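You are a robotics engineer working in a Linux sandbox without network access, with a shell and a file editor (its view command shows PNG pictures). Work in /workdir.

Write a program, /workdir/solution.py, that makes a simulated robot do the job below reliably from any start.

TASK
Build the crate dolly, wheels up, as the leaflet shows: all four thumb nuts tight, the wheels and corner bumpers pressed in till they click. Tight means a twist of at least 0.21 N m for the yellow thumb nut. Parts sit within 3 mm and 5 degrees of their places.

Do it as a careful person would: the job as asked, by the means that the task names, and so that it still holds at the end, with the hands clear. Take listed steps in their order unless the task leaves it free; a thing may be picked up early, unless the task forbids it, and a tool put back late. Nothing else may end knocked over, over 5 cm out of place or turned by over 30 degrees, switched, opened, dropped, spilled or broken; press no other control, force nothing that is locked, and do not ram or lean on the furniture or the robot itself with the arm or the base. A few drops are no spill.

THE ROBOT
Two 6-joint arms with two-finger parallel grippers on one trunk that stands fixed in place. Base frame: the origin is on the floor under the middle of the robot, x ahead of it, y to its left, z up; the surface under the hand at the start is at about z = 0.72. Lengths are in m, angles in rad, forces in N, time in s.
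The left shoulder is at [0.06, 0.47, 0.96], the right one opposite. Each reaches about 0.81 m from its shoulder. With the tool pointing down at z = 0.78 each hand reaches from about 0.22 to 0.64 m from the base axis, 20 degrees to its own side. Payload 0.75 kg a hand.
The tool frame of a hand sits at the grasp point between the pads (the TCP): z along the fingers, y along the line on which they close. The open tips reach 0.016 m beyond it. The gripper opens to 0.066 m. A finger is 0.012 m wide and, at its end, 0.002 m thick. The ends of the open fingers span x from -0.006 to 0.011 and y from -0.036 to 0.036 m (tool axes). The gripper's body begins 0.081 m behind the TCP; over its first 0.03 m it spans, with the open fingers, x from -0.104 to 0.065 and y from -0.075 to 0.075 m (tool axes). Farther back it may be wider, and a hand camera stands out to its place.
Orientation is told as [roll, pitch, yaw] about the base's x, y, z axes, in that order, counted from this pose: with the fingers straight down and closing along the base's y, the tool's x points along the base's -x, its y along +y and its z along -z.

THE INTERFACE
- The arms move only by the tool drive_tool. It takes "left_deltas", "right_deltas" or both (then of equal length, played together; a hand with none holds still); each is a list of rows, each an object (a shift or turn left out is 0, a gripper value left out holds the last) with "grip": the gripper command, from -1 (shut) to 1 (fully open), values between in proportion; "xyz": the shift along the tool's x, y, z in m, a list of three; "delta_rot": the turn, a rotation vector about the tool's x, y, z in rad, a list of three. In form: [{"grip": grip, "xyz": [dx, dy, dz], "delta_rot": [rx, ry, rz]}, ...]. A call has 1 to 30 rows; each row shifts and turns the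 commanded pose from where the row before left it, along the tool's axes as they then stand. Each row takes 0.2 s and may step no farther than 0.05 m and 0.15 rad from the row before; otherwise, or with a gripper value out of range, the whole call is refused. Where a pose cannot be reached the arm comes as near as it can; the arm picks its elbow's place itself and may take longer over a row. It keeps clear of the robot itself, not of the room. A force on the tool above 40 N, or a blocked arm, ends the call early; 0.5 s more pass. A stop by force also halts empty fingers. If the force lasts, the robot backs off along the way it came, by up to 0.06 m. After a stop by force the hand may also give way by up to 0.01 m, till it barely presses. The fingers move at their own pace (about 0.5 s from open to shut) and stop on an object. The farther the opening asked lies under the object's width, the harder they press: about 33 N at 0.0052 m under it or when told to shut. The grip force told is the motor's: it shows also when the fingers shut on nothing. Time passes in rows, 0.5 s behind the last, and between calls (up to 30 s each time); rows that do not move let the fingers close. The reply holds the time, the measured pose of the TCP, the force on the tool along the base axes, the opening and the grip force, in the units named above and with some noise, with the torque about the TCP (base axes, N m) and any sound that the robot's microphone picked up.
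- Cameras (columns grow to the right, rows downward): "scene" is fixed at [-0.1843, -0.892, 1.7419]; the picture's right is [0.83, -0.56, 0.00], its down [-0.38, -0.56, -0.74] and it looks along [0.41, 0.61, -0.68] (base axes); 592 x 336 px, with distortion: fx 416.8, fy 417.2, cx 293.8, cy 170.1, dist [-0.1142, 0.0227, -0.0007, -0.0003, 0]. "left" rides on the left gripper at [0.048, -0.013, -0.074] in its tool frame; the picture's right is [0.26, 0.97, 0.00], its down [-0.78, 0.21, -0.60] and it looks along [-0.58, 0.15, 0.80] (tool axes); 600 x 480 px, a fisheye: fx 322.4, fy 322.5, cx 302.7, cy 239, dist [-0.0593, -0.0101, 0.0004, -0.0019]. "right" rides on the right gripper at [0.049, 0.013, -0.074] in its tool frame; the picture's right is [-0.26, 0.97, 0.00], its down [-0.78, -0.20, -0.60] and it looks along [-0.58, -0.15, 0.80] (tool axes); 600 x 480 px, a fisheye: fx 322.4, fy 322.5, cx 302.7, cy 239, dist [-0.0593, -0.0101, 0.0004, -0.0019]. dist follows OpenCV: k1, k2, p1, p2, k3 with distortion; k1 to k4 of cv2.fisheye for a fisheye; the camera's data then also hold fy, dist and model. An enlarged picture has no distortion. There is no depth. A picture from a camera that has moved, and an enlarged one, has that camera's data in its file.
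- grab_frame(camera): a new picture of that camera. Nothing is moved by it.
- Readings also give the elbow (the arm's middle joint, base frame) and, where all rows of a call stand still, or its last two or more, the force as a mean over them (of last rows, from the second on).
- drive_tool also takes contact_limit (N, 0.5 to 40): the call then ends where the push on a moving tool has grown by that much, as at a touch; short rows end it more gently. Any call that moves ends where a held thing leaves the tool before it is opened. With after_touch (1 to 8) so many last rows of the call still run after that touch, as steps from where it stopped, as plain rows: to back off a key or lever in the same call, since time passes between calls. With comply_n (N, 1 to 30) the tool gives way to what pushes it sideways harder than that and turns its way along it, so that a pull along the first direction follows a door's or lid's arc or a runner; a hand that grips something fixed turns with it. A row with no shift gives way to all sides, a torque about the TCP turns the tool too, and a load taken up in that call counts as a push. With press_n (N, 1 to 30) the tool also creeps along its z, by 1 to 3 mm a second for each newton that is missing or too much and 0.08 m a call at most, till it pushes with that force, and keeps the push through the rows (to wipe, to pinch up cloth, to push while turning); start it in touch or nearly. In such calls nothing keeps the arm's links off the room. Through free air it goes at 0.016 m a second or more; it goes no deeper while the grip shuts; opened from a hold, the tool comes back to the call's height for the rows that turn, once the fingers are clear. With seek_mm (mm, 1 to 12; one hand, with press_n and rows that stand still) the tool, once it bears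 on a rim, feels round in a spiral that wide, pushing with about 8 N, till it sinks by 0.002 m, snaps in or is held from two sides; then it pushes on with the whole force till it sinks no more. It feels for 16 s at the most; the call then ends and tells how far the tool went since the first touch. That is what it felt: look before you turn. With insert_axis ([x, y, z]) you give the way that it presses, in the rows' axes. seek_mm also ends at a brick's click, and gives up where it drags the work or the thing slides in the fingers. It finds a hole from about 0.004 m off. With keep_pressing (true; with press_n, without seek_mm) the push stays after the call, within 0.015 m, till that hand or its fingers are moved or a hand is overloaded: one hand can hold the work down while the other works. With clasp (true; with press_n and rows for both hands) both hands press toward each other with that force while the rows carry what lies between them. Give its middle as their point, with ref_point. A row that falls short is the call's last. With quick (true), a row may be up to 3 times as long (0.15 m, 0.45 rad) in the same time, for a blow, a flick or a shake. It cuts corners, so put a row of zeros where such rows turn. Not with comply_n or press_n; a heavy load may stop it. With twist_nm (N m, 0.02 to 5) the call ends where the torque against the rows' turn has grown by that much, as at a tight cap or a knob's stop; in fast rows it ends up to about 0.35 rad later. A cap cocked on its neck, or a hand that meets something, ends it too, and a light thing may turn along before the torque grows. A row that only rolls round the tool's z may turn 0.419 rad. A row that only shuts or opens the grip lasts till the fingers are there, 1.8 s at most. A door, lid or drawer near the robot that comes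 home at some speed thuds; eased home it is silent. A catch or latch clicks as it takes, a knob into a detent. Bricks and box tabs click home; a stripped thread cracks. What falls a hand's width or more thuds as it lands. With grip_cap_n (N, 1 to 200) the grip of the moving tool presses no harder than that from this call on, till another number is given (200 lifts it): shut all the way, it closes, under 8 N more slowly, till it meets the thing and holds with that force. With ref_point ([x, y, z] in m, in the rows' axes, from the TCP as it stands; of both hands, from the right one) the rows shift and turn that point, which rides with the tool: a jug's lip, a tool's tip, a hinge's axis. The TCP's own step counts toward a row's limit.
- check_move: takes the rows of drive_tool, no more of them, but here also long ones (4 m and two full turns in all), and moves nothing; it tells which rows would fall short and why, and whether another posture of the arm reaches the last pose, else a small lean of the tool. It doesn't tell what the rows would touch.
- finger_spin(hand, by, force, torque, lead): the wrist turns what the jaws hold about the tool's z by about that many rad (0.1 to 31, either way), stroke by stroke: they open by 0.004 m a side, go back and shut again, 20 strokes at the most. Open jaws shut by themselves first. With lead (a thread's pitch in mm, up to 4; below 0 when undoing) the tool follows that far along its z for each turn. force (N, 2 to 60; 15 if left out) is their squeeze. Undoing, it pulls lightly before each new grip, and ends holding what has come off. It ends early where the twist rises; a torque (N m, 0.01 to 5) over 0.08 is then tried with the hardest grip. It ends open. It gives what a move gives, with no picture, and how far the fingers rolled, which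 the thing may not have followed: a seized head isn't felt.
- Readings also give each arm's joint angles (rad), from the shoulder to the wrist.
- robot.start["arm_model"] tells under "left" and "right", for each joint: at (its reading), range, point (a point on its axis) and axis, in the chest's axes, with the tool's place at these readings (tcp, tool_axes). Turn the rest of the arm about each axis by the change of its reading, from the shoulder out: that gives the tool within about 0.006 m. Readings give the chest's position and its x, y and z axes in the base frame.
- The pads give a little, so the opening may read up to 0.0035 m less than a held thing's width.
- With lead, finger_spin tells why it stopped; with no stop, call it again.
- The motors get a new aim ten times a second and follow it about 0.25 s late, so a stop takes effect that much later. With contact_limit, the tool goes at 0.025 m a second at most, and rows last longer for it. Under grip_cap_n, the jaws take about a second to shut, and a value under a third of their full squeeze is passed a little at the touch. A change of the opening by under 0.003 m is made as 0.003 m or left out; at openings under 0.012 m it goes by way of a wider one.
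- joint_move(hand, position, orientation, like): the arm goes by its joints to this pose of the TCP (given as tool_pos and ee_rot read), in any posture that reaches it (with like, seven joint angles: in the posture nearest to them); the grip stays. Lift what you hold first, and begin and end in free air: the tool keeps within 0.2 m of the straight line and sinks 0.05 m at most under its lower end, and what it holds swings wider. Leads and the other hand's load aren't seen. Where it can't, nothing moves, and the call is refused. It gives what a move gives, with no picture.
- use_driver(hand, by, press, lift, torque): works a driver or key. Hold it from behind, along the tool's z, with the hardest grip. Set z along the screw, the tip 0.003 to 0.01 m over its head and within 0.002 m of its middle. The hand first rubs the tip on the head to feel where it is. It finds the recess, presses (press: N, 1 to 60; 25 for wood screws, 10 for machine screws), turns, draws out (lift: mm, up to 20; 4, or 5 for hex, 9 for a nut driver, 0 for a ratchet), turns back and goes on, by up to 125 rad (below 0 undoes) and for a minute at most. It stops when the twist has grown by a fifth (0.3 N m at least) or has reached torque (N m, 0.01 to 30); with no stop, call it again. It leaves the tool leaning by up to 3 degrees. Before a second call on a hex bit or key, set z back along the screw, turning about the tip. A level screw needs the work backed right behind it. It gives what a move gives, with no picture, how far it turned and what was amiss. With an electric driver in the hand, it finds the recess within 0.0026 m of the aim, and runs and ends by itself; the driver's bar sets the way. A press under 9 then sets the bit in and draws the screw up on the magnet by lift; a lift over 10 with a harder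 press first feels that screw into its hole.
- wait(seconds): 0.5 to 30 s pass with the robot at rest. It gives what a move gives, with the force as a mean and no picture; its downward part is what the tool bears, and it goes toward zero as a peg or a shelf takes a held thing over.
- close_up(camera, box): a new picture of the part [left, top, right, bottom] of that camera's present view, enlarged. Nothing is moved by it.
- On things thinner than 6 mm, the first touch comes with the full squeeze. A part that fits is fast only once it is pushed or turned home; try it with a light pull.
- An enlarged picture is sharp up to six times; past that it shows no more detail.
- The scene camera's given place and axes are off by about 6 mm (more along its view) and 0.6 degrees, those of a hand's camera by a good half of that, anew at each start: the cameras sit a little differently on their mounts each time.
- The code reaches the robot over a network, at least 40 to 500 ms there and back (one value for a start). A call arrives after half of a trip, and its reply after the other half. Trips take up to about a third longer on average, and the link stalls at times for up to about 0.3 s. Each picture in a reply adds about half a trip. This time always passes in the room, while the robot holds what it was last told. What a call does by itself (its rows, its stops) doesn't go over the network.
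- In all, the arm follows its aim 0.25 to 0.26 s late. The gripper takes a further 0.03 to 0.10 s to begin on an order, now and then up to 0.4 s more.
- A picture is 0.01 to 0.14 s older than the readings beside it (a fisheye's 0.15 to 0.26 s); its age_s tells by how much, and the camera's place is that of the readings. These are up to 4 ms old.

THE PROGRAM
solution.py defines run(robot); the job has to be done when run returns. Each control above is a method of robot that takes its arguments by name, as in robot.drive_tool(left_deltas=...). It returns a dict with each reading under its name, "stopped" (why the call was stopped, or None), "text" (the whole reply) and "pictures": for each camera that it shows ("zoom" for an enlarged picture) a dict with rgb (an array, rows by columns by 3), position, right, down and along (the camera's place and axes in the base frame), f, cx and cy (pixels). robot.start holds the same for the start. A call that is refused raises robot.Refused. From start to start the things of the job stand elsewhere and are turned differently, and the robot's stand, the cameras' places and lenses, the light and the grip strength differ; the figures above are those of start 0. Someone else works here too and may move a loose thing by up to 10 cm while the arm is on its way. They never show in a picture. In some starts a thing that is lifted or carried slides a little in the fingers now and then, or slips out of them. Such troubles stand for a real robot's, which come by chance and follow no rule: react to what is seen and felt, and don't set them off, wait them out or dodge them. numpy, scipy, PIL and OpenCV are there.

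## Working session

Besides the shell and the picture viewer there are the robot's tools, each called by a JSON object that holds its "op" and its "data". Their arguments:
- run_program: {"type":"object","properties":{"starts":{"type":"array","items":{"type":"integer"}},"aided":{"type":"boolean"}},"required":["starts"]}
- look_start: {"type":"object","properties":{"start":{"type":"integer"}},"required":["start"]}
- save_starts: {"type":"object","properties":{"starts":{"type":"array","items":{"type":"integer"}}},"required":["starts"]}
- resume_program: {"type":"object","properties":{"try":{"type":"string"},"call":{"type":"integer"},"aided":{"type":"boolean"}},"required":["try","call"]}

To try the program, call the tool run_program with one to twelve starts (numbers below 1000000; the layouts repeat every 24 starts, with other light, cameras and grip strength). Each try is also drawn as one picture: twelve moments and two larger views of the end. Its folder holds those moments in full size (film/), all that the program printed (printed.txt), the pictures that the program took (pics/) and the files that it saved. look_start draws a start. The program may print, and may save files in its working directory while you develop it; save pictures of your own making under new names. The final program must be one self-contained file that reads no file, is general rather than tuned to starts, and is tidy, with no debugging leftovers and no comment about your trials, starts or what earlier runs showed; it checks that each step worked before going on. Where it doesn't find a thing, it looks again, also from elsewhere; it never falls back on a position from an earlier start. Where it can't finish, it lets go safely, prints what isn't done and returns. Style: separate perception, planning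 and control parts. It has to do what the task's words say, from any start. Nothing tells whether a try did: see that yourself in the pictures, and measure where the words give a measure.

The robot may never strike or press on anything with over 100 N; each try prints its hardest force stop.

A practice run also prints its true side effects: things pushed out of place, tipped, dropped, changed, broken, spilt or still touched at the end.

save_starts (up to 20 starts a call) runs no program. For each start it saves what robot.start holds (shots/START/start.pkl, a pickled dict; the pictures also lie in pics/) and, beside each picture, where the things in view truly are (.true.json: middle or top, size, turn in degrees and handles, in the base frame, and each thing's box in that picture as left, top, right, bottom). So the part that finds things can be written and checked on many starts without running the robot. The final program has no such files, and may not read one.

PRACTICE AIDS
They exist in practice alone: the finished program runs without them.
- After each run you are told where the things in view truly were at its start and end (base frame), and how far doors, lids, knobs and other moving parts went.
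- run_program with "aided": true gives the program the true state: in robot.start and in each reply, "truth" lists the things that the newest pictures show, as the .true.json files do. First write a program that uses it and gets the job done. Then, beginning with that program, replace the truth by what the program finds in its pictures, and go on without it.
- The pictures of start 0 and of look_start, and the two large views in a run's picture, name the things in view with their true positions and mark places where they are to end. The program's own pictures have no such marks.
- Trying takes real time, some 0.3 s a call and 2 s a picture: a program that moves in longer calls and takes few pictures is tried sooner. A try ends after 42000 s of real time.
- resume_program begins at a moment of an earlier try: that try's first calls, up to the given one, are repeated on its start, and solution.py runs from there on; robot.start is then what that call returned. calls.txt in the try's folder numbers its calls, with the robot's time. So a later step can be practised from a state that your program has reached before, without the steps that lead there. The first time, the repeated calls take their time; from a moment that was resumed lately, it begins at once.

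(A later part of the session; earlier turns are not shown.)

```bash
cd /workdir && cat src/p1b_kit.py src/p2_kin.py src/p7_room.py
```

```text
from p0_base import *
from p1_shape import *
from p2_kin import *
# ======================================================================
# The kit and the hand: shapes and sizes
# ======================================================================

TABLE_TOP = 0.720
MAT_THICKNESS, DECK_THICKNESS, SLAB = 6 * MM, 16 * MM, 10 * MM
MAT_TOP = TABLE_TOP + MAT_THICKNESS
ROW, STUD, PIN = 66 * MM, 72 * MM, 135 * MM
PEG_X, PEG_Y = 112 * MM, 187 * MM
DECK_HALF = np.array([125, 200]) * MM
STUD_HEIGHT, PEG_HEIGHT = 26 * MM, 12.8 * MM
BRACE_THICKNESS, PLATE_THICKNESS = 8 * MM, 3 * MM
AXLE_HEIGHT, CHEEK_HEIGHT = 33.5 * MM, 42 * MM
WHEEL_RADIUS, AXLE_REACH = 25 * MM, 19 * MM
NUT_HEIGHT, BUMPER_HEIGHT = 16 * MM, 21 * MM
TIP = 15.7 * MM
TIP_MIDDLE = 5 * MM
FULL_WIDTH = 66 * MM
CORNERS = [(sx, sy) for sx in (1, -1) for sy in (1, -1)]
Z_TO_X = np.array([[0.0, 0, 1], [1, 0, 0], [0, 1, 0]])


def millimetres(values):
    return np.array(values, float) * MM


def deck_shape():
    """Origin in the middle of the face that carries the studs; y along the rows."""
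    shape = Shape("blue", step=1.5 * MM)
    shape.loft([rounded_rectangle(*(DECK_HALF - inset), 16 * MM - inset, z)
                for inset, z in ((0, -SLAB), (0, -0.8 * MM), (0.8 * MM, 0))], ())
    on_corner = (np.abs(shape.edges[:, :2]) > DECK_HALF - 16 * MM).all(1)
    shape.edges = shape.edges[on_corner | (shape.edges[:, 2] > -0.99 * SLAB)]
    for half in DECK_HALF - 16 * MM * np.eye(2):
        lips = Shape("blue", step=1.5 * MM)
        lips.box(np.r_[-half, -DECK_THICKNESS], np.r_[half, -SLAB])
        shape.edges = np.vstack([shape.edges, lips.edges[lips.edges[:, 2] < -1.01 * SLAB]])
        shape.solids += lips.solids
    shape.colour, shape.weight = None, 0.12
    for x in (-28, 0, 28):
        shape.box(millimetres((x - 0.6, -180, 0)), millimetres((x + 0.6, 180, 4)))
    shape.step, shape.weight = 0.7 * MM, 2.0
    for sx, sy in CORNERS:
        for x, y, radius, height, chamfer in ((ROW, STUD, 3.8 * MM, STUD_HEIGHT, 0.7 * MM),
                                              (ROW, PIN, 3.75 * MM, 12.4 * MM, 1.05 * MM),
                                              (PEG_X, PEG_Y, 5.7 * MM, PEG_HEIGHT, 1.2 * MM)):
            shape.lathe([(radius, 0), (radius, height - chamfer), (radius - chamfer, height)],
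                        (2,), pose((sx * x, sy * y, 0)))
    return shape


def fixtures_shape():
    """The blocks for the braces and the chocks for the wheels, from the middle of the mat's top."""
    shape = Shape("dark", weight=0.5)
    for middle, half, height in FIXTURES:
        shape.box(np.r_[middle - half, 0], np.r_[middle + half, height])
    return shape


def mat_shape():
    shape = fixtures_shape()
    shape.step, shape.weight = 2 * MM, 0.6
    shape.box(np.r_[-MAT_HALF, -MAT_THICKNESS], np.r_[MAT_HALF, 0])
    return shape


def brace_shape():
    """Origin in the middle of the underside; y along it."""
    shape = Shape()
    shape.box(millimetres((-19.9, -155, 0)), millimetres((19.9, 155, 8)))
    shape.edges[:, 17] += 1.5 * (np.abs(shape.edges[:, 1]) > 154.9 * MM)
    shape.colour, shape.weight = "dark", 3.0
    for y in (-PIN, -STUD, STUD, PIN):
        shape.mark(4.2 * MM, pose((0, y, BRACE_THICKNESS)))
    return shape


def fork_shape():
    """Origin under the hole between the cheeks; the tail points along -y."""
    shape = Shape()
    for y in (0, STUD - PIN):
        shape.mark(4.7 * MM, pose((0, y, PLATE_THICKNESS)))
    shape.colour = "brass"
    shape.box(millimetres((-16.3, -76.8, 0)), millimetres((16.3, 19.6, 3)))
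    half = millimetres([(19.6, 3), (13.2, 30.5), (11.8, 42), (6.2, 42), (4.2, 39.5), (4.2, 30.5)])
    for x in millimetres((-16.3, 13.5)):
        shape.prism([*half, *(half[::-1] * (-1, 1))], 0, 2.8 * MM, pose((x, 0, 0), Z_TO_X), solid=False)
        for piece in (half[1:], half[1:] * (-1, 1), [*half[:2], *(half[:2] * (-1, 1))]):
            shape.solids.append(Solid([(x + t, y, z) for y, z in piece for t in (0, 2.8 * MM)]))
    return shape


def nut_shape():
    """Origin in the middle of the underside."""
    shape = Shape("yellow")
    shape.lathe(millimetres([(8, 0), (8, 6)]), (0,))
    shape.lathe(millimetres([(14.7, 6), (14.7, 15.4), (14.2, 16)]), (0,))
    shape.colour = None
    shape.mark(4.4 * MM, pose((0, 0, NUT_HEIGHT)))
    shape.mark(4.4 * MM, pose(axes=DOWN))
    return shape


def wheel_shape():
    """Origin in the middle; z along the axle."""
    shape = Shape("dark")
    shoulder = [(21.9, 10.1), (23.45, 9.7), (24.6, 8.55), (25, 7)]
    shape.lathe(millimetres([(r, -z) for r, z in shoulder] + shoulder[::-1]), ())
    shape.colour, shape.weight = None, 0.4
    shape.lathe(millimetres([(8, -12.1), (8, 12.1)]), (0, 1))
    shape.weight = 1.0
    shape.lathe(millimetres([(3, -19), (3.9, -18.1), (3.9, 18.1), (3, 19)]), (0, 3))
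    shape.colour = "red"
    shape.mark(18 * MM, pose((0, 0, 10.1 * MM)))
    shape.mark(18 * MM, pose((0, 0, -10.1 * MM), DOWN))
    return shape


def bumper_shape():
    """Origin in the middle of the underside."""
    shape = Shape("dark")
    shape.lathe(millimetres([(15, 0), (18, 3), (18, 18), (15, 21)]), ())
    shape.weight = 0.5
    shape.mark(6.5 * MM, pose(axes=DOWN))
    return shape


def finger_shape(side):
    """In the tool's axes, with the jaws shut."""
    def section(back, front, inner, outer, z):
        ring = millimetres([(back, inner, z), (front, inner, z), (front, outer, z), (back, outer, z)])
        return ring if side > 0 else (ring * (1, -1, 1))[::-1]

    shape = Shape()
    knuckle = section(-18, 20.2, 4.8, 23.3, -35)
    shape.loft([knuckle, section(0.2, 10, -0.1, 1.8, 15.7)], ())
    shape.edges = shape.edges[shape.edges[:, 2] > -34.9 * MM]
    shape.solids.append(Solid([knuckle, section(-29, 24, 7, 34, -64)]))
    shape.solids.append(Solid([section(15, 22, 4.5, 27, -38), section(15, 29, 6, 34, -48),
                               section(15, 29, 7, 34, -64)]))
    return shape


MAT_HALF = np.array([172, 420]) * MM
DECK_HOME = pose((40 * MM, 0, DECK_THICKNESS))
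BLOCK_X, BLOCK_HALF, BLOCK_HEIGHT = -135 * MM, millimetres((23, 4.8)), 10 * MM
BLOCK_YS, BRACE_HOME = millimetres((-270, -70, 70, 270)), 172 * MM
CHOCKS = millimetres([(x, y) for x in (15, 105) for y in (-328, 328)])
FIXTURES = ([(np.array([BLOCK_X, y]), BLOCK_HALF, BLOCK_HEIGHT) for y in BLOCK_YS]
            + [(middle + (x, 0), millimetres((2.9, 11.8)), 4 * MM)
               for middle in CHOCKS for x in millimetres((-16.5, 16.5))])
SHAPES = {"deck": deck_shape(), "mat": mat_shape(), "fixtures": fixtures_shape(), "brace": brace_shape(),
          "fork": fork_shape(), "nut": nut_shape(), "wheel": wheel_shape(), "bumper": bumper_shape()}
MIDDLES = {kind: (shape.edges[:, :3].min(0) + shape.edges[:, :3].max(0)) / 2 for kind, shape in SHAPES.items()}
CORES = {"brace": millimetres([(0, y, 4) for y in range(-140, 141, 20)]),
         "fork": millimetres([(0, y, 1.5) for y in range(-65, 11, 15)] + [(x, 0, 17) for x in (-15, 15)]),
         "nut": millimetres([(0, 0, 11), *circle(9, 11, 6)]),
         "wheel": millimetres([(0, 0, 0), *circle(17, 0, 8)]),
         "bumper": millimetres([(0, 0, 10), *circle(11, 10, 6)])}
FINGERS = {side: finger_shape(side) for side in (1, -1)}


def finger_bodies(tool, width, margin):
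    return [Body(FINGERS[side], tool @ pose((0, side * width / 2, 0)), margin) for side in (1, -1)]
from p0_base import *
# ======================================================================
# Kinematics of one arm
# ======================================================================

DOWN = np.diag([-1.0, 1.0, -1.0])


def about_y(angle):
    c, s = math.cos(angle), math.sin(angle)
    return np.array([[c, 0, s], [0, 1, 0], [-s, 0, c]])


def about_z(angle):
    c, s = math.cos(angle), math.sin(angle)
    return np.array([[c, -s, 0], [s, c, 0], [0, 0, 1]])


class Chain:
    """Waist, shoulder, elbow and a three-joint wrist."""

    UPPER, FORE, HAND, CRANK = 0.3059, 0.3000, 0.1997, 0.1974
    LOW = np.array([-3.0, -1.75, 0.25, -3.0, 0.2, -3.0])
    HIGH = np.array([3.0, 1.22, 3.0, 3.0, 2.17, 3.0])

    def __init__(self, shoulder):
        self.shoulder = np.array(shoulder, float)
        self.payload = 0.0

    def links(self, q):
        """The tool's pose, and a point on each joint's axis with that axis."""
        waist = about_z(q[0])
        fore = waist @ about_y(q[1] + q[2])
        rolled = fore @ about_z(q[3])
        tool = rolled @ about_y(q[4]) @ about_z(q[5])
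        elbow = self.shoulder + self.UPPER * (waist @ about_y(q[1] + self.CRANK))[:, 2]
        wrist = elbow + self.FORE * fore[:, 2]
        points = np.array([self.shoulder, self.shoulder, elbow, wrist, wrist, wrist])
        axes = np.array([EZ, waist[:, 1], waist[:, 1], fore[:, 2], rolled[:, 1], tool[:, 2]])
        return pose(wrist + self.HAND * tool[:, 2], tool), points, axes

    def forward(self, q):
        return self.links(q)[0]

    def jacobian(self, q):
        tool, points, axes = self.links(q)
        return np.vstack([np.cross(axes, tool[:3, 3] - points).T, axes.T])

    def loads(self, q):
        """Each joint's load from the weight of arm and payload, as a share of what it bears held out level."""
        tool, points, axes = self.links(q)
        hand = points[3] + 0.1 * tool[:3, 2]
        moments = np.zeros((6, 3))
        moments[1:5] = hand - points[1:5] + 1.2 * self.payload * (tool[:3, 3] - points[1:5])
        moments[1:3] += 0.8 * ((points[2] + points[3]) / 2 - points[1:3])
        moments[1] += 0.8 * 0.7 * (points[2] - points[1])
        return (np.cross(moments, -EZ) * axes).sum(1) / (1, 1.24, 0.52, 0.1, 0.1, 1)

    def wrist(self, tools):
        return tools[..., :3, 3] - self.HAND * tools[..., :3, 2] - self.shoulder

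    def stretch(self, tools):
        """How far the wrist is from the shoulder."""
        return np.linalg.norm(self.wrist(tools), axis=-1)

    def solve(self, tools):
        """The joint angles for a pose or an array of poses, elbow up; out of reach, those of the straight arm."""
        x, y, z = np.moveaxis(self.wrist(tools), -1, 0)
        bend = (x * x + y * y + z * z - self.UPPER ** 2 - self.FORE ** 2) / (2 * self.UPPER * self.FORE)
        bend = np.arccos(np.clip(bend, -1, 1))
        lift = np.arctan2(np.hypot(x, y), z) - np.arctan2(
            self.FORE * np.sin(bend), self.UPPER + self.FORE * np.cos(bend))
        waist = np.arctan2(y, x)
        c, s, cw, sw = np.cos(lift + bend), np.sin(lift + bend), np.cos(waist), np.sin(waist)
        fore = np.stack([cw * c, sw * c, -s, -sw, cw, 0 * c, cw * s, sw * s, c], -1)
        rest = fore.reshape(*np.shape(x), 3, 3) @ tools[..., :3, :3]
        return np.stack([waist, lift - self.CRANK, bend + self.CRANK,
                         np.arctan2(rest[..., 1, 2], rest[..., 0, 2]),
                         np.arccos(np.clip(rest[..., 2, 2], -1, 1)),
                         np.arctan2(rest[..., 2, 1], -rest[..., 2, 0])], -1)

    def allows(self, q, margin=0.0):
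        return np.all((q > self.LOW + margin) & (q < self.HIGH - margin), axis=-1)
from p0_base import *
from p1b_kit import *
from p2_kin import *
from p4b_world import *
# ======================================================================
# Planning: the room that the hand needs, and ways to hold the parts
# ======================================================================


def outline_points(corners, spacing):
    """Points along a closed outline."""
    corners = np.asarray(corners, float)
    return np.vstack([np.linspace(a, b, math.ceil(np.linalg.norm(b - a) / spacing), endpoint=False)
                      for a, b in zip(corners, np.roll(corners, -1, axis=0))])


def frame_points(x, y, z, spacing):
    return outline_points([(x[0], y[0], z), (x[1], y[0], z), (x[1], y[1], z), (x[0], y[1], z)], spacing)


def finger_points(width, levels=(15.7, 11, 6, 0, -7, -15, -25, -35, -48, -64)):
    sections = np.array([(-64, -29, 29, 7, 34), (-48, -23, 29, 6, 28), (-35, -18, 21, 4.8, 23.3),
                         (15.7, 0.2, 10, 0, 1.8)])
    rings = []
    for z in levels:
        back, front, inner, outer = (np.interp(z, sections[:, 0], column) for column in sections[:, 1:].T)
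        rings.append(frame_points((back, front), (inner, outer), z, 6 + (16 - z) / 12))
    one = millimetres(np.vstack(rings)) + (0, width / 2, 0)
    return np.vstack([one, one * (1, -1, 1)])


def body_points(side):
    """The hand behind the fingers: rail, camera, motor, the block at its back, and the wrist."""
    camera = (0, 26) if side == "right" else (-26, 0)
    boxes = [((-20, 16), (-75, 75), (-70, -96)), ((46, 65), camera, (-72, -92)),
             ((-35, 30), (-20, 20), (-110, -150)), ((-104, -66), (-22, 22), (-92, -135))]
    rings = [frame_points(x, y, z, 19) for x, y, levels in boxes for z in levels]
    return millimetres(np.vstack(rings + [circle(38, z, 10) for z in (-170, -200, -225)]))


def part_points(kind):
    points = SHAPES[kind].edges[:, :3]
    return points[np.unique(np.round(points / (5 * MM)), axis=0, return_index=True)[1]]


BODY_POINTS = {side: body_points(side) for side in ("left", "right")}
PART_POINTS = {kind: part_points(kind) for kind in KINDS}


class Relief:
    """The height of all that is on the table, grown sideways a little, some more, and widely."""

    CELL = 2 * MM
    LOW, HIGH = np.array([-0.1, -0.9]), np.array([1.0, 0.9])
    TIGHT, ROOMY, WIDE = range(3)

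    def __init__(self, world, without=()):
        self.axes = [np.arange(low, high, self.CELL, dtype=np.float32) for low, high in zip(self.LOW, self.HIGH)]
        heights = self.surroundings(world.mat)
        heights[self.axes[0] < TRUNK_FRONT] = TRUNK_TOP
        for body in (world.body("mat"), *world.bodies(without=(*without, *world.held()))):
            for solid in body.shape.solids:
                self.draw(heights, solid, body.frame)
        self.maps = [cv2.dilate(heights, cv2.getStructuringElement(cv2.MORPH_ELLIPSE, (size, size)))
                     for size in (3, 7, 11)]
        x, y = self.grid(inverse(world.mat))
        self.maps[self.WIDE] = np.maximum(self.maps[self.WIDE], np.float32(TABLE_TOP + CLUTTER * (np.abs(y) > 0.48)))
        x, y = self.grid(np.eye(4))
        for chain in world.belief.chains.values():
            self.maps[self.WIDE][np.hypot(x - chain.shoulder[0], y - chain.shoulder[1]) < 0.09] = chain.shoulder[2]

    def grid(self, frame):
        x, y = self.axes[0][:, None], self.axes[1][None, :]
        return [a * x + b * y + (c * MAT_TOP + d) for a, b, c, d in frame[:2].astype(np.float32)]

    def surroundings(self, mat):
        """The table, with the leaflet and the crates that stand behind the mat."""
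        x, y = self.grid(inverse(mat))
        behind = x - np.where((y > 0.03) & (y < 0.46), 0.208, 0.27)
        return (TABLE_TOP + np.clip(5 * behind, 0, 0.4)).astype(np.float32)

    def draw(self, heights, solid, frame):
        corners = carry(frame, solid.corners)[:, :2]
        low = np.maximum(np.floor((corners.min(0) - self.LOW) / self.CELL).astype(int), 0)
        high = np.maximum(np.ceil((corners.max(0) - self.LOW) / self.CELL).astype(int) + 1, 0)
        window = tuple(slice(a, b) for a, b in zip(low, high))
        x, y = self.axes[0][window[0], None], self.axes[1][None, window[1]]
        top, bottom = np.full(heights[window].shape, np.inf), np.full(heights[window].shape, -np.inf)
        for a, b, c, d in solid.planes @ inverse(frame):
            level = (0.5 * self.CELL * math.hypot(a, b) - d - a * x - b * y) / (c if abs(c) > 1e-6 else 1e-6)
            if c > -1e-6:
                top = np.minimum(top, level)
            else:
                bottom = np.maximum(bottom, level)
        heights[window] = np.where(top >= bottom, np.maximum(top, heights[window]), heights[window])

    def gaps(self, frames, points, grown):
        """For each frame, the least height of the points that ride on it over what is below them."""
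        placed = frames[..., :3, :3] @ points.T + frames[..., :3, 3:]
        rows, columns = (np.clip((placed[..., k, :] - self.LOW[k]) / self.CELL + 0.5, 0, len(self.axes[k]) - 1)
                         .astype(np.int32) for k in (0, 1))
        return (placed[..., 2, :] - self.maps[grown][rows, columns]).min(-1)

    def crowding(self, frames, points, least):
        """A cost for small things that come near others; endless where they would touch."""
        tight, roomy = (self.gaps(frames, points, grown) for grown in (self.TIGHT, self.ROOMY))
        return np.where(tight < least, np.inf, 1.5 * ramp(roomy, least, least - 5 * MM))


def tool_pose(yaw, pitch, tips=(0, 0, 0), depth=0.0):
    """The fingertips pass this point by the depth; a pitch leans the hand to the side of its camera."""
    axes = about_z(yaw * DEG) @ about_y(-pitch * DEG) @ DOWN
    return pose(tips - axes @ (TIP_MIDDLE, 0, TIP - depth), axes)


class Grip:
    """A way to hold a part: the tool's pose in the part's frame, and the width between the pads."""

    def __init__(self, tool, width, cost=0.0):
        self.tool, self.width, self.cost = tool, width, cost
        self.opening = min(width + 15 * MM, FULL_WIDTH)
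        self.fingers = np.vstack([finger_points(self.opening), finger_points(width, (15.7, 11))])


def grip_from_above(yaw, pitch, middle, lowest, width, cost=0.0):
    """The pads lie round this middle, and no corner of a fingertip is lower than told."""
    depth = (middle[2] - lowest - 4.9 * abs(math.sin(pitch * DEG))) / math.cos(pitch * DEG)
    return Grip(tool_pose(yaw, pitch, millimetres(middle), depth * MM), width * MM, cost)


def make_grips():
    pitches = (0, 8, 16, 24, 31, 38, 45, -12, -24)
    upright = pose(axes=Z_TO_X.T)
    return {
        "brace": [grip_from_above(-90, pitch, (0, y, 4), 1.5, 39.8, y / 40)
                  for y in (0, 25) for pitch in pitches[:5]],
        "fork": [grip_from_above(yaw, pitch, (0, -3, 27), 20, 32.6, cost)
                 for yaw, cost in ((-90, 0), (90, 1)) for pitch in pitches],
        "nut": [grip_from_above(0, pitch, (0, 0, 11), lowest, 29.4, cost)
                for lowest, cost in ((3, 0), (7, 1.5)) for pitch in pitches],
        "bumper": [grip_from_above(0, pitch, (0, 0, 12), lowest, 36, cost)
                   for lowest, cost in ((5, 0), (9, 1.5)) for pitch in pitches],
        "wheel": [Grip(upright @ tool_pose(90, 0, (0, 0, reach * MM)), 20.2 * MM, cost)
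                  for reach, cost in ((11, 0), (15, 1))]
                 + [Grip(tool_pose(0, pitch, depth=6 * MM), 2 * WHEEL_RADIUS, 0.5) for pitch in range(-85, 91, 5)],
    }


def spins(count):
    return np.array([pose(axes=about_z(2 * math.pi * k / count)) for k in range(count)])


CLUTTER = 45 * MM
TRUNK_FRONT, TRUNK_TOP = 0.177, 0.842
GRIPS = make_grips()
SYMMETRIES = {"brace": spins(2), "fork": spins(1), "nut": spins(24), "bumper": spins(24),
              "wheel": np.concatenate([spins(24), spins(24) @ pose(axes=DOWN)])}
PLAIN_GRIPS = {kind: (SYMMETRIES[kind][::2 if len(SYMMETRIES[kind]) > 2 else 1, None]
                      @ np.array([grip.tool for grip in GRIPS[kind] if grip.cost < 1])).reshape(-1, 4, 4) for kind in KINDS}
```

```bash
cd /workdir && cat src/p4_belief.py src/p4b_world.py src/devlog.py src/xlog.py
```

```text
from p0_base import *
from p2_kin import *
from p1b_kit import *
from p3_view import *
# ======================================================================
# Perception: where the hands, the mat and the deck truly are
# ======================================================================

class Belief:
    """A Kalman filter over the errors of both arms' readings and the poses of the mat and deck.

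    An arm's error is an offset of each joint, a give in proportion to its load,
    and a small rest that is forgotten as the joint moves on.
    """

    OFFSET = np.array([15, 15, 25, 25, 30, 25]) * 1e-3
    GIVE = np.array([0, 15, 15, 15, 15, 0]) * 1e-3
    REST = np.array([1.5, 1.5, 2, 2.5, 2.5, 2.5]) * 1e-3
    MEMORY = 0.4
    NUDGE = np.array([0.5, 0.5, 0.1, 0.3, 0.5, 2]) * 1e-3
    BLUR = np.array([0.15, 0.15, 0.15, 0.6, 0.6, 0.6]) * 1e-3

    def __init__(self, chains):
        self.chains = chains
        self.slots = {"left": slice(0, 18), "right": slice(18, 36), "mat": slice(36, 42), "deck": slice(42, 48)}
        self.errors = {side: np.zeros((3, 6)) for side in chains}
        self.angles = {}
        self.frames = {}
        self.covariance = np.diag(np.r_[np.tile(np.r_[self.OFFSET, self.GIVE, self.REST], 2), np.zeros(12)] ** 2)

    def weights(self, side, q):
        return np.array([np.ones(6), self.chains[side].loads(q), np.ones(6)])

    def error(self, side, q):
        return (self.errors[side] * self.weights(side, q)).sum(0)

    def true_tool(self, side, q):
        return self.chains[side].forward(q + self.error(side, q))

    def reading_for(self, side, tool):
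        """The joint readings at which the tool truly has this pose."""
        q = self.chains[side].solve(tool)
        return q - self.error(side, q)

    def follow(self, side, q):
        """Forget the rest of the error as far as the arm has moved."""
        kept = np.exp(-np.linalg.norm(q - self.angles.get(side, q)) / self.MEMORY)
        self.angles[side] = q
        rest = np.arange(48)[self.slots[side]][12:]
        self.errors[side][2] *= kept
        self.covariance[rest] *= kept
        self.covariance[:, rest] *= kept
        self.covariance[rest, rest] += (1 - kept ** 2) * self.REST ** 2

    def place(self, name, frame, spread):
        slot = self.slots[name]
        self.frames[name] = frame
        self.covariance[slot] = self.covariance[:, slot] = 0
        self.loosen(name, spread)

    def loosen(self, name, spread):
        slot = self.slots[name]
        self.covariance[slot, slot] += np.diag(np.square(spread))

    def tie(self, name, leader, shares):
        """Make a thing's pose as unsure as that of another, and wrong in the same way."""
        own, other = self.slots[name], self.slots[leader]
        common = np.diag(shares) @ self.covariance[other, other]
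        self.covariance[own, own] += common
        self.covariance[own, other] = self.covariance[other, own] = common

    def rates(self, side, name, pivot):
        """How the thing seems to move about the pivot, to the hand's camera, with each unknown."""
        q = self.angles[side]
        _, points, axes = self.chains[side].links(q)
        joints = np.vstack([np.cross(axes, pivot - points).T, axes.T])
        rates = np.zeros((6, 48))
        rates[:, self.slots[side]] = -np.hstack([joints * w for w in self.weights(side, q)])
        if name:
            own = np.eye(6)
            own[:3, 3:] = np.cross(np.eye(3), pivot - self.frames[name][:3, 3]).T
            rates[:, self.slots[name]] = own
        return rates

    def doubted(self, side, name, doubt):
        """The covariance, widened for an arm that has jumped or a deck that has been nudged."""
        extra = np.zeros(48)
        extra[self.slots[side]][12:] = self.REST
        extra[self.slots["deck"]] = self.NUDGE * (name == "deck")
        return self.covariance + np.diag(np.square(doubt * extra))

    def spread(self, side, name, pivot, doubt=0):
        rates = self.rates(side, name, pivot)
        return rates @ self.doubted(side, name, doubt) @ rates.T + np.diag(self.BLUR ** 2)

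    def learn(self, side, name, fit):
        """Take in what a fit tells, with as much doubt as its surprise calls for."""
        def likelihood(doubt):
            prior = self.spread(side, name, fit.pivot, doubt)
            mix = np.eye(6) + fit.information @ prior
            return fit.evidence @ prior @ np.linalg.solve(mix, fit.evidence) - np.linalg.slogdet(mix)[1]

        doubt = max((0, 1, 2, 4, 8), key=lambda d: likelihood(d) - 3 * math.log2(1 + d))
        rates = self.rates(side, name, fit.pivot)
        mix = np.eye(6) + fit.information @ self.spread(side, name, fit.pivot, doubt)
        self.covariance = self.doubted(side, name, doubt)
        gain = self.covariance @ rates.T @ np.linalg.inv(mix)
        step = gain @ fit.evidence
        self.covariance -= gain @ fit.information @ rates @ self.covariance
        self.covariance = (self.covariance + self.covariance.T) / 2
        for key in self.errors:
            self.errors[key] += step[self.slots[key]].reshape(3, 6)
        for key in self.frames:
            self.frames[key] = twisted(self.frames[key], step[self.slots[key]])
        return doubt
from p0_base import *
from p1b_kit import *
# ======================================================================
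# The state of the job: parts, seats, and what carries them
# ======================================================================

KINDS = ("brace", "fork", "nut", "wheel", "bumper")
UNFASTENED = {"brace": 0.0, "fork": 0.0, "nut": 7.5 * MM, "wheel": 1 * MM, "bumper": 1 * MM}
COUNTS = {"brace": 2, "fork": 4, "nut": 4, "wheel": 4, "bumper": 4}


class Part:
    """A part at a pose on the mat or the deck, or in a hand."""

    def __init__(self, kind, carrier, local, score=0.0):
        self.kind, self.carrier, self.local, self.score = kind, carrier, local, score
        self.seat, self.width, self.regrips = None, 0.0, 0


class Seat:
    """A place on the deck for a part; a nut or a wheel goes onto the fork of its host seat."""

    def __init__(self, kind, name, local, host=None):
        self.kind, self.name, self.local, self.host = kind, name, local, host
        self.part, self.done = None, False
        self.is_handle = kind == "bumper" and local[0, 3] < 0

    def misfit(self, local):
        """How far a part at this pose on the deck is from the seat: sideways, upwards, and in angle."""
        shift, axes = local[:3, 3] - self.local[:3, 3], self.local[:3, :3].T @ local[:3, :3]
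        lean, yaw = math.acos(min(1, abs(axes[2, 2]) if self.kind == "wheel" else axes[2, 2])), math.atan2(axes[1, 0], axes[0, 0])
        yaw = {"brace": wrapped(yaw, math.pi), "fork": yaw}.get(self.kind, 0)
        return math.hypot(*shift[:2]), shift[2], math.hypot(lean, yaw)

    def holds(self, local):
        """Whether a part at this pose is on the seat, if not yet fastened."""
        aside, rise, angle = self.misfit(local)
        return aside < 3 * MM and -3 * MM < rise < UNFASTENED[self.kind] + 2.5 * MM and angle < 0.12


def make_seats():
    rows = {1: "far", -1: "near"}
    seats = [Seat("brace", rows[sx], pose((sx * ROW, 0, 0))) for sx in rows]
    for sx, sy in CORNERS:
        name = rows[sx] + (" left" if sy > 0 else " right")
        fork = Seat("fork", name, pose((sx * ROW, sy * PIN, BRACE_THICKNESS), about_z((1 - sy) * math.pi / 2)))
        seats += [fork,
                  Seat("nut", name, pose((sx * ROW, sy * STUD, BRACE_THICKNESS + PLATE_THICKNESS)), fork),
                  Seat("wheel", name, fork.local @ pose((0, 0, AXLE_HEIGHT), Z_TO_X), fork),
                  Seat("bumper", name, pose((sx * PEG_X, sy * PEG_Y, 0)))]
    return seats


class World:
    def __init__(self, belief):
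        self.belief = belief
        self.parts = []
        self.seats = make_seats()
        self.last_seen = {}
        self.deck_found = True

    @property
    def mat(self):
        return self.belief.frames["mat"]

    @property
    def deck(self):
        return self.belief.frames["deck"]

    def carrier_frame(self, carrier):
        if carrier in self.belief.frames:
            return self.belief.frames[carrier]
        return self.belief.true_tool(carrier, self.belief.angles[carrier])

    def frame(self, part):
        return self.carrier_frame(part.carrier) @ part.local

    def put(self, part, frame, carrier=None):
        part.carrier = carrier or ("deck" if self.over_deck(frame[:3, 3]) else "mat")
        part.local = inverse(self.carrier_frame(part.carrier)) @ frame

    def forget(self, part):
        self.unseat(part)
        self.parts.remove(part)
        self.last_seen[part.kind] = self.frame(part)[:3, 3]

    def seat(self, part, seat, rise=0.0):
        part.carrier, part.local = "deck", shifted(seat.local, rise * EZ)
        part.seat, seat.part, seat.done = seat, part, seat.kind in ("brace", "fork")

    def unseat(self, part):
        if part.seat:
            part.seat.part, part.seat.done, part.seat = None, False, None

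    def missing(self, kind):
        return COUNTS[kind] - sum(part.kind == kind for part in self.parts)

    def loose(self, kind=None):
        return [p for p in self.parts if not p.seat and p.carrier in ("mat", "deck") and kind in (None, p.kind)]

    def stages(self):
        """The open seats in the leaflet's order; last come the near pegs, by which the deck is moved."""
        stages = [[seat for seat in self.seats if (seat.kind, seat.is_handle, seat.done) == (kind, last, False)]
                  for kind in KINDS for last in (False, True)]
        return [seats for seats in stages if seats]

    def held(self):
        return [part for part in self.parts if part.carrier not in ("mat", "deck")]

    def over_deck(self, points):
        local = carry(inverse(self.deck), points)
        return (np.abs(local[..., :2]) < DECK_HALF).all(-1)

    def over_mat(self, points, margin=0.0):
        return (np.abs(carry(inverse(self.mat), points)[..., :2]) < MAT_HALF + margin).all(-1)

    def ground(self, points):
        """The height of the table, the mat or the deck under these points."""
        flat = np.asarray(points)[..., :2]
        deck, mat = (frame[2, 3] - (flat - frame[:2, 3]) @ frame[:2, 2] / frame[2, 2] for frame in (self.deck, self.mat))
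        level = np.concatenate([flat, mat[..., None]], -1)
        return np.where(self.over_deck(level), deck, mat - MAT_THICKNESS * ~self.over_mat(level))

    def body(self, thing, margin=-0.3 * MM, weight=1.0):
        if thing in ("mat", "deck"):
            return Body(SHAPES[thing], self.belief.frames[thing], margin, weight)
        return Body(SHAPES[thing.kind], self.frame(thing), margin, weight)

    def bodies(self, margin=0.0, without=()):
        return [self.body(thing, margin) for thing in ("deck", *self.parts) if thing not in without]
"""development logging"""
import numpy as np, time
np.set_printoptions(precision=1,suppress=True,linewidth=220)
class S: f=None; robot=None; n=0; pictures=False; last=None
def note(*a):
    if S.f is None: return
    a=['%.2f'%x if isinstance(x,(float,np.floating)) else x for x in a]
    print(getattr(S.robot,'_n',''),*a,file=S.f,flush=True)
def show(view,tag,bodies,others=()):
    if not S.pictures: return
    import cv2
    from dev import overlay
    S.n+=1; cv2.imwrite('o%04d_%s%d.jpg'%(getattr(S.robot,'_n',0),tag,S.n%10),overlay(view,bodies,others),[cv2.IMWRITE_JPEG_QUALITY,80])
def checkpoint(job):
    import pickle
    if S.f is None: return
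    r=job.rig.robot; job.rig.robot=None
    pickle.dump(job,open('s%04d.pkl'%r._n,'wb')); job.rig.robot=r
    note('CHECKPOINT t=%.0f cpu=%.0f'%(r._time,time.process_time()))
    if S.last and S.last(job): raise SystemExit
def start(robot,pictures=False,state=None,last=None):
    import pickle
    from xlog import Logged
    S.f=open('x.txt','w'); S.robot=Logged(robot); S.pictures=pictures; S.last=last
    if state:
        job=pickle.load(open(state,'rb')); job.rig.robot=S.robot; S.robot._n=int(state[-8:-4]); return job
    return S.robot
"""development logger: wraps the robot, keeps every call and reply in log.pkl"""
import pickle, time
class Logged:
    def __init__(s, robot):
        s._r=robot; s.start=robot.start; s.Refused=robot.Refused; s._f=open('log.pkl','wb'); s._n=0; s._time=0; s._t=time.time(); s._limit=7500; s._dump('start',{},robot.start)
    def _dump(s,name,kw,r):
        r={k:v for k,v in r.items()}
        r['pictures']={c:{a:b for a,b in p.items() if a!='rgb'} for c,p in r.get('pictures',{}).items()}
        pickle.dump((s._n,name,kw,r,time.time()-s._t),s._f); s._f.flush()
    def __getattr__(s,name):
        f=getattr(s._r,name)
        def call(**kw):
            if time.time()-s._t>s._limit: raise SystemExit('wall time')
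            r=f(**kw); s._n+=1; s._time=r.get('time',s._time); s._dump(name,kw,r); return r
        return call
def load(run):
    out=[]
    with open(run+'/log.pkl','rb') as f:
        while True:
            try: out.append(pickle.load(f))
            except EOFError: return out
```

```bash
cd /workdir && cat src/p6_sight.py tmp/t_plan.py
```

```text
from p0_base import *
from p1b_kit import *
from p3_view import *
from p4b_world import *
from p5_hand import *
from p7_room import PART_POINTS
# ======================================================================
# Perception: finding the deck and the parts
# ======================================================================

TABLE_LOW, TABLE_HIGH = np.array([0.225, -0.70]), np.array([0.80, 0.64])


def table_grid(cell, low=TABLE_LOW, high=TABLE_HIGH):
    xs, ys = np.meshgrid(np.arange(low[0], high[0], cell), np.arange(low[1], high[1], cell), indexing="ij")
    return np.stack([xs, ys, np.full_like(xs, MAT_TOP)], -1)


def find_deck(views):
    """The pose of the blue rectangle of the deck's size, and how well the views agree with it."""
    cell = 5 * MM
    grid = shifted_points(table_grid(cell, TABLE_LOW - 0.08), DECK_THICKNESS)
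    votes, voters = np.zeros(grid.shape[:2]), np.zeros(grid.shape[:2])
    for view in views:
        pixels = view.project(grid)
        blue = view.sample(view.colour("blue"), pixels)
        seen = view.sees(grid.reshape(-1, 3)).reshape(blue.shape)
        seen &= (blue > 0.5) | (view.sample(view.tone, pixels).mean(2) > 4.2)
        votes += seen * (2 * blue - 1)
        voters += seen
    votes = (votes / np.maximum(voters, 1)).astype(np.float32)
    around = table_grid(cell, (-0.3, -0.3), (0.3 + cell / 2,) * 2)
    found = []
    for yaw in np.arange(-30, 31, 3) * DEG:
        beyond = (np.abs(around @ about_z(yaw))[..., :2] - DECK_HALF).max(-1)
        pattern = np.where(beyond < 0, 1, np.where(beyond < 0.035, -1, 0)).astype(np.float32)
        match = cv2.filter2D(votes, -1, pattern / np.abs(pattern).sum(), borderType=cv2.BORDER_CONSTANT)
        found.append((match.max(), pose(grid.reshape(-1, 3)[match.argmax()], about_z(yaw))))
    return max(found, key=lambda item: item[0])


def shifted_points(points, rise):
    return points + rise * EZ


def resting(kind, tilts, turns, period=2 * math.pi, axis=EY):
    """Poses of a part that lies on the plane z = 0 with its middle over the origin."""
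    points = SHAPES[kind].edges[:, :3]
    middle = (points.min(0) + points.max(0)) / 2
    poses = []
    for tilt in tilts:
        for yaw in np.arange(turns) * period / turns:
            axes = about_z(yaw) @ turn(axis * tilt * DEG)
            poses.append(pose(np.r_[-(axes @ middle)[:2], -(points @ axes[2]).min()], axes))
    return poses


class Looks:
    """How to find one kind of part: its colour, the size and height of that patch, and the ways it may lie."""

    def __init__(self, colour, size, height, least, reach, blur, shown, level, leaning, fallen):
        self.colour, self.size, self.height, self.least = colour, size, height, least
        self.blur, self.shown = blur, shown
        self.level, self.leaning, self.fallen = level, leaning, fallen
        self.shifts = table_grid(0.9 * blur * MM, (-reach, -reach), (reach + MM,) * 2).reshape(-1, 3) * (1, 1, 0)


LOOKS = {
    "brace": Looks("light", 0.02, 0.014, 0.9, 0.12, 16, 0.45, resting("brace", [0], 24, math.pi), [],
                   resting("brace", [90], 24, math.pi)),
    "fork": Looks("brass", 0.018, 0.012, 0.25, 0.036, 4, 0.38, resting("fork", [0], 36), [],
                  resting("fork", [90, -90], 24) + resting("fork", [147], 24, axis=EX)),
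    "nut": Looks("yellow", 0.013, 0.014, 0.3, 0.011, 4, 0.45, resting("nut", [0], 1), resting("nut", [36], 12),
                 resting("nut", [90], 10) + resting("nut", [180], 1)),
    "wheel": Looks("red", 0.015, 0.027, 0.1, 0.018, 4, 0.45,
                   resting("wheel", [0], 1) + resting("wheel", [90], 12, math.pi), resting("wheel", [30], 10), []),
    "bumper": Looks("dark", 0.016, 0.013, 0.7, 0.011, 4, 0.6, resting("bumper", [0], 1), resting("bumper", [15], 8),
                    resting("bumper", [90], 10) + resting("bumper", [180], 1)),
}


def spreads(along, up, lean, yaw):
    return np.array([along * MM, along * MM, up * MM, lean, lean, yaw])


class Sight:
    """Takes pictures with the hands and keeps the belief and the world up to date with them."""

    SHOWN, GONE = 0.36, 0.2
    RANGE = 0.36

    def __init__(self, rig, world):
        self.rig, self.belief, self.world = rig, rig.belief, world
        self.calibrated = set()
        for side, hand in rig.hands.items():
            view = View(rig.robot.start["pictures"][side])
            hand.given_mount = hand.mount = inverse(read_pose(rig.robot.start, side)) @ view.frame

    def take(self, hand, picture=None):
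        view = View(picture or self.rig.robot.grab_frame(camera=hand.side)["pictures"][hand.side])
        hand.note(view.frame @ inverse(hand.given_mount))
        self.place(hand, view)
        return view

    def place(self, hand, view):
        tool = hand.tool
        view.frame, view.hand = tool @ hand.mount, hand
        view.blockers = finger_bodies(tool, hand.load.width if hand.load else hand.width, 2.5 * MM)

    def calibrate(self, view):
        """Find how the camera sits on its mount from where it shows the fingers."""
        hand = view.hand
        view.frame, view.blockers = hand.mount, []
        fit = fit_bodies(view, finger_bodies(np.eye(4), hand.width, -0.3 * MM), hand.mount[:3, 3],
                         spreads(3, 3, 0.004, 0.004))
        note("calibrate", hand.side, fit.support, fit.twist * 1000)  #D
        if fit.support > self.SHOWN:
            hand.mount = inverse(fit.motion) @ hand.mount
            self.calibrated.add(hand.side)
        self.place(hand, view)

    def anchor(self, view, name, doubt=3):
        """Fit the mat or the deck, and learn from it where it and the hand are."""
        seated = [part for part in self.world.parts if part.seat] if name == "deck" else []
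        bodies = [self.world.body(name), *(self.world.body(part, weight=0.4) for part in seated)]
        others = self.world.bodies(2.5 * MM, without=(name, *seated))
        hand, pivot = view.hand, view.hand.tool[:3, 3]
        fit = fit_bodies(view, bodies, pivot, np.linalg.cholesky(self.belief.spread(hand.side, name, pivot, doubt)), others)
        if fit.count < 40 or fit.support < self.SHOWN:
            note("  anchor", name, "FAILED", fit.support, fit.count) if fit.count >= 40 else None  #D
            return False
        used = self.belief.learn(hand.side, name, fit)  #D
        #R self.belief.learn(hand.side, name, fit)
        note("  anchor", name, fit.support, fit.count, fit.twist * 1000, "doubt %d" % used if used else "")  #D
        self.place(hand, view)
        return True

    def look(self, hand):
        view = self.take(hand)
        if hand.side not in self.calibrated and not hand.load:
            self.calibrate(view)
        view.shows_deck, view.shows_mat = self.anchor(view, "deck"), self.anchor(view, "mat")
        return view

    def look_at_deck(self, hand):
        """A look that must find the deck, even if it has been pushed a little."""
        view = self.look(hand)
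        if not view.shows_deck:
            self.belief.loosen("deck", spreads(4, 1, 0.01, 0.03))
            if not self.anchor(view, "deck", doubt=8):
                self.world.deck_found = False
                raise Trouble("the deck is not where it was")
        return view

    def refit(self, view, part, spread, frame=None):
        """The part's pose near the given or the known one, and the share of its outline that bears it out."""
        frame = self.world.frame(part) if frame is None else frame
        fit = fit_bodies(view, [Body(SHAPES[part.kind], frame)], carry(frame, MIDDLES[part.kind]), spread,
                         self.world.bodies(without=(part,)))
        note("  refit", part.kind, fit.support, fit.count, fit.twist * 1000)  #D
        show(view, part.kind, [Body(SHAPES[part.kind], fit.motion @ frame)], self.world.bodies(without=(part,)))  #D
        return fit.motion @ frame, fit.support * (fit.count > 15)

    def on_level_ground(self, kind, frame):
        points = carry(frame, PART_POINTS[kind])
        return np.ptp(self.world.ground(points)) < 1 * MM and not self.world.over_deck(points).any()

    def levelled(self, kind, frame):
        """The pose, put right if the part lies almost level on level ground."""
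        for way in (EZ, -EZ, unit(frame[:3, 2] * (1, 1, 0)))[:3 if kind == "wheel" else 1]:
            if angle_between(frame[:3, 2], way) < 0.1:
                frame = twisted(frame, np.r_[0, 0, 0, turn_vector(turn_onto(frame[:3, 2], way))], carry(frame, MIDDLES[kind]))
                gap = carry(frame, SHAPES[kind].edges[:, :3])[:, 2].min() - self.world.ground(frame[:3, 3])
                return shifted(frame, -gap * EZ) if abs(gap) < 5 * MM else frame
        return frame

    def locate(self, view, part, within):
        """Refit a loose part that the hand is to take; False if it is not there."""
        frame = self.world.frame(part)
        if self.on_level_ground(part.kind, frame) or part.kind == "brace":
            spread = spreads(within, 0.4 * within + 0.5, 0.01, 0.015 * within)
            frame, support = self.refit(view, part, spread, self.levelled(part.kind, frame))
        else:
            frame, support = self.refit(view, part, spreads(within, 0.5 * within + 0.5, 0.03 * within, 0.015 * within))
        if support < 0.8 * self.SHOWN:
            return False
        self.world.put(part, frame)
        return True

    def locate_load(self, view, within):
        """Refit the part in the hand, which can only have slid or swung between the pads."""
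        hand, part = view.hand, view.hand.load
        axes = hand.tool[:3, :3]
        spread = np.zeros((6, 6))
        spread[:3, :3] = axes * np.array([within, 0.6, within]) * MM
        spread[3:, 3:] = axes * np.array([0.015, 0.025 * within, 0.012])
        spread[:3, 3:] = np.cross(spread[3:, 3:].T, carry(self.world.frame(part), MIDDLES[part.kind]) - hand.tool[:3, 3]).T
        frame, support = self.refit(view, part, spread)
        if support > self.GONE:
            self.world.put(part, frame, hand.side)
        return support > self.GONE

    def share_seen(self, view, kind, frame, others):
        """How much of a part at this pose nothing hides."""
        return view.sees(carry(frame, SHAPES[kind].outline(carry(inverse(frame), view.eye))[0][::5]), others).mean()

    def patches(self, view, kind):
        """Places on the table that stand out in the colour of this kind of part."""
        looks, cell = LOOKS[kind], 4 * MM
        grid = table_grid(cell, np.maximum(TABLE_LOW, view.eye[:2] - 0.36), np.minimum(TABLE_HIGH, view.eye[:2] + 0.36))
        if min(grid.shape[:2]) < 3:
            return []
        grid[..., 2] = self.world.ground(grid) + looks.height
        seen = view.sees(grid.reshape(-1, 3)).reshape(grid.shape[:2]).astype(np.float32)
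        colour = view.sample(view.colour(looks.colour), view.project(grid))
        inner, outer = (cv2.GaussianBlur(colour * seen, (0, 0), size) / (cv2.GaussianBlur(seen, (0, 0), size) + 1e-3)
                        for size in (0.5 * looks.size / cell, 1.8 * looks.size / cell))
        contrast = (inner - outer) * seen
        peaks = (contrast > looks.least) & (contrast >= cv2.dilate(contrast, np.ones((9, 9), np.uint8)))
        peaks &= carry(inverse(self.world.mat), grid)[..., 0] < MAT_HALF[0] + 0.075
        return grid[peaks][np.argsort(-contrast[peaks])]

    def best_pose(self, view, kind, point, rests, others):
        """The best fit of a part that lies near the point in one of these ways."""
        looks, trials = LOOKS[kind], []
        ground = np.r_[point[:2], self.world.ground(point)]
        for rest in rests:
            frame = shifted(rest, ground)
            outline = Outline(view, [Body(SHAPES[kind], frame)], spacing=5.0)
            if len(outline) > 10:
                outline.thin_out(70, np.random.default_rng(0))
                shifts = view.project(outline.points[:, None] + looks.shifts) - outline.pixels[:, None]
                scores = outline.scores(shifts.astype(np.float32), looks.blur)
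                trials.append((scores.max(), shifted(frame, looks.shifts[scores.argmax()])))
        best = (0.0, None)
        for _, frame in sorted(trials, key=lambda trial: -trial[0])[:3]:
            rise, lean = (1.5, 0.03) if self.on_level_ground(kind, frame) else (4, 0.12)
            fit = fit_bodies(view, [Body(SHAPES[kind], frame)], carry(frame, MIDDLES[kind]),
                             spreads(0.8 * looks.blur, rise, lean, 0.1), others, search=kind == "brace")
            score = fit.support * min(1, 1.3 * self.share_seen(view, kind, fit.motion @ frame, others))
            best = max(best, (score, fit.motion @ frame), key=lambda item: item[0])
        return best

    def identify(self, view, kind, point, without, thorough):
        """The score and the pose of a part of this kind near the point."""
        looks = LOOKS[kind]
        others = [body for body in self.world.bodies(without=without) if distance(body.frame[:2, 3], point[:2]) < 0.3]
        best = self.best_pose(view, kind, point, looks.level, others)
        at_edge = self.world.over_mat(point, 0.03) and not self.world.over_mat(point, -0.03)
        for rests, wanted, handicap in ((looks.leaning, at_edge or thorough, 0.03), (looks.fallen, thorough, 0.07)):
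            if wanted and 0.1 < best[0] < looks.shown + 0.25:
                score, frame = self.best_pose(view, kind, point, rests, others)
                best = max(best, (score - handicap, frame), key=lambda item: item[0])
        return best

    def recheck(self, view, part):
        """Refit a loose part that should be in plain view, and forget it if it is not there."""
        frame = self.world.frame(part)
        if distance(frame[:3, 3], view.eye) > 0.8 * self.RANGE or not (view.shows_deck or view.shows_mat):
            return
        share = self.share_seen(view, part.kind, frame, self.world.bodies(without=(part,)))
        if share > 0.75:
            frame, support = self.refit(view, part, spreads(4, 1.5, 0.02, 0.04))
            if support < self.GONE:
                note("FORGET", part.kind, frame[:3, 3] * 1000)  #D
                self.world.forget(part)
            elif support * share > 0.85 * part.score:
                self.world.put(part, frame)
                part.score = max(part.score, support * share)

    def admit(self, kind, score, frame):
        """Add a part that was found, unless a surer one is in that place or there are enough surer ones."""
        world, new = self.world, Body(SHAPES[kind], frame)
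        rivals = [part for part in world.parts if part.carrier in ("mat", "deck") and min(
            new.distance(carry(world.frame(part), CORES[part.kind])).min(),
            world.body(part).distance(carry(frame, CORES[kind])).min()) < 0]
        if any(part.seat or part.score - LOOKS[part.kind].shown > score - LOOKS[kind].shown for part in rivals):
            return
        part = Part(kind, "mat", frame, score)
        world.put(part, frame)
        world.parts = [other for other in world.parts if other not in rivals] + [part]
        note("ADMIT", kind, score, frame[:3, 3] * 1000, "tilt %.0f" % (angle_between(frame[:3, 2], EZ) / DEG))  #D
        for seat in world.seats:
            if part.carrier == "deck" and seat.kind == kind and not seat.part and seat.holds(part.local):
                world.seat(part, seat, max(0, seat.misfit(part.local)[1]) * (kind == "nut"))

    def scan(self, view, kinds=KINDS[1:], thorough=False):
        """Bring the list of loose parts up to date with a view."""
        for part in self.world.loose():
            self.recheck(view, part)
        for kind in kinds:
            for point in self.patches(view, kind):
                unsure = [part for part in self.world.loose() if part.score < LOOKS[part.kind].shown + 0.12]
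                known = self.world.bodies(5 * MM, without=(*unsure, "deck"))
                if kind == "bumper":
                    known.append(Body(SHAPES["fixtures"], self.world.mat, 8 * MM))
                if distance(point, view.eye) < self.RANGE and view.sees(point[None], known)[0]:
                    score, frame = self.identify(view, kind, point, unsure, thorough)
                    if score > LOOKS[kind].shown and frame[0, 3] > TABLE_LOW[0] + 0.01:
                        self.admit(kind, score, frame)

    def place_deck_and_mat(self, pictures):
        """A first guess from the start's pictures: the deck on the mat, and the braces on their blocks."""
        views = [self.take(hand, pictures[side]) for side, hand in self.rig.hands.items()]
        deck = find_deck([*views, View(pictures["scene"])])[1]
        self.belief.place("deck", deck, spreads(15, 0.3, 0.001, 0.04))
        self.belief.place("mat", deck @ inverse(DECK_HOME), spreads(3, 0.3, 0.0005, 0.005))
        self.belief.tie("mat", "deck", (1, 1, 0, 0, 0, 1))
        for side in (1, -1):
            self.world.parts.append(Part("brace", "mat", pose((BLOCK_X, side * BRACE_HOME, BLOCK_HEIGHT)), 0.6))
import sys; sys.path.insert(0,'/workdir/src')
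from replay import *
from p8_plan import *
from truth import truth
OFF={0:(0,0),2:(0,0),9:(0,0),11:(0,0),17:(0,0),1:(0,-.05),4:(0,.05),20:(0,.05),13:(0,-.1),3:(.05,.05),7:(.05,.05),12:(.05,.05),15:(.05,.05),16:(.05,.05),21:(.05,0),23:(.05,0),8:(.05,-.05),22:(.05,-.05),6:(.05,-.1),5:(.1,.05),14:(.1,.05),18:(.1,.1),19:(.1,-.05),10:(.1,-.1)}
def setup(lay,off=None):
    r,rig,w,s,frames=replay('017_start24'); o=OFF[lay] if off is None else off
    M=pose((.441+o[0],-.03+o[1],.726)); rig.belief.frames['mat']=M; rig.belief.frames['deck']=M@DECK_HOME
    _,parts=pickle.load(open(f'/workdir/tmp/layout{lay}.pkl','rb'))
    for y in (-.172,.172): w.parts.append(Part('brace','mat',pose((BLOCK_X,y,BLOCK_HEIGHT)),.8))
    for k,F in parts:
        if k=='brace' or (k!='wheel' and F[2,2]<.7) or F[0,3]+.441+OFF[lay][0]<.243: continue
        w.parts.append(Part(k,'mat',F,.8))
    return rig,w
def lean(T): return math.degrees(math.acos(-T[2,2]))
def sim(lay,off=None):
    rig,w=setup(lay,off); P=Planner(rig.hands,w); out=[]; t=time.time(); at={s:tool_pose(0,0,(.3,.5*g,.95)) for s,g in (('left',1),('right',-1))}
    out.append(str([len(w.loose(k)) for k in KINDS])); rises=[]
    def go(h,T):
        r=route(h,at[h.side],T,Relief(w)); at[h.side]=T
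        if r is None: out.append('NOROUTE')
        elif h.load: rises.append(max(x[2,3] for x in r))
    for n in range(70):
        stages=w.stages()
        if not stages: break
        if not w.loose(stages[0][0].kind) and not any(s.part for s in stages[0]):
            out.append('MISSING '+stages[0][0].kind)
            for s in stages[0]: s.done=True
            continue
        st=P.next_step(stages)
        if st is None:
            out.append('STUCK '+stages[0][0].kind+str([s.name for s in stages[0]])+str([(p.local[:3,3]*1000).round() for p in w.loose(stages[0][0].kind)]))
            for s in stages[0]: s.done=True
        elif isinstance(st,Shift): rig.belief.frames['deck']=w.mat@resting_deck(st.station); out.append('<<%d,%d>>'%tuple(np.round(np.array(st.station)*1000)))
        elif isinstance(st,Fasten): st.seat.done=True; out.append('f%s%d'%(st.hand.side[0],round(lean(w.deck@st.tool))))
        else:
            h,p=st.hand,st.part; T=w.frame(p)@SYMMETRIES[p.kind][st.turn]@st.grip.tool; a=lean(T); go(h,shifted(T,HOVER*EZ))
            F=w.deck@st.seat.local if st.seat else w.carrier_frame(st.spot.carrier)@st.spot.local
            p.carrier=h.side; p.local=inverse(st.grip.tool); h.load=p; h.width=st.grip.width
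            c=grip_costs(h,p.kind,F,Relief(w))[GRIPS[p.kind].index(st.grip)]; T=F@SYMMETRIES[p.kind][c.argmin()]@st.grip.tool; go(h,shifted(T,HOVER*EZ)); h.load=None
            if st.seat:
                w.put(p,F,'deck'); p.seat=st.seat; st.seat.part=p; st.seat.done=p.kind in('brace','fork'); d=''.join(x[0] for x in st.seat.name.split())
            else: w.put(p,F,st.spot.carrier); p.regrips+=1; d='@%s%d,%d'%(st.spot.carrier[0],*np.round(st.spot.local[:2,3]*1000))
            out.append('%s%s:%s%d/%d%s'%(h.side[0].upper(),p.kind[:2],d,round(a),round(lean(T)),'!%.0f'%st.cost if st.cost>6 else ''))
    print(lay,OFF[lay] if off is None else off,'%.0fs n%d top%.0f'%(time.time()-t,n,max(rises)*1000),' '.join(out),flush=True)
if __name__=='__main__':
    for a in sys.argv[1:]:
        a=a.split(':'); sim(int(a[0]),OFF[int(a[1])] if len(a)>1 else None)
```

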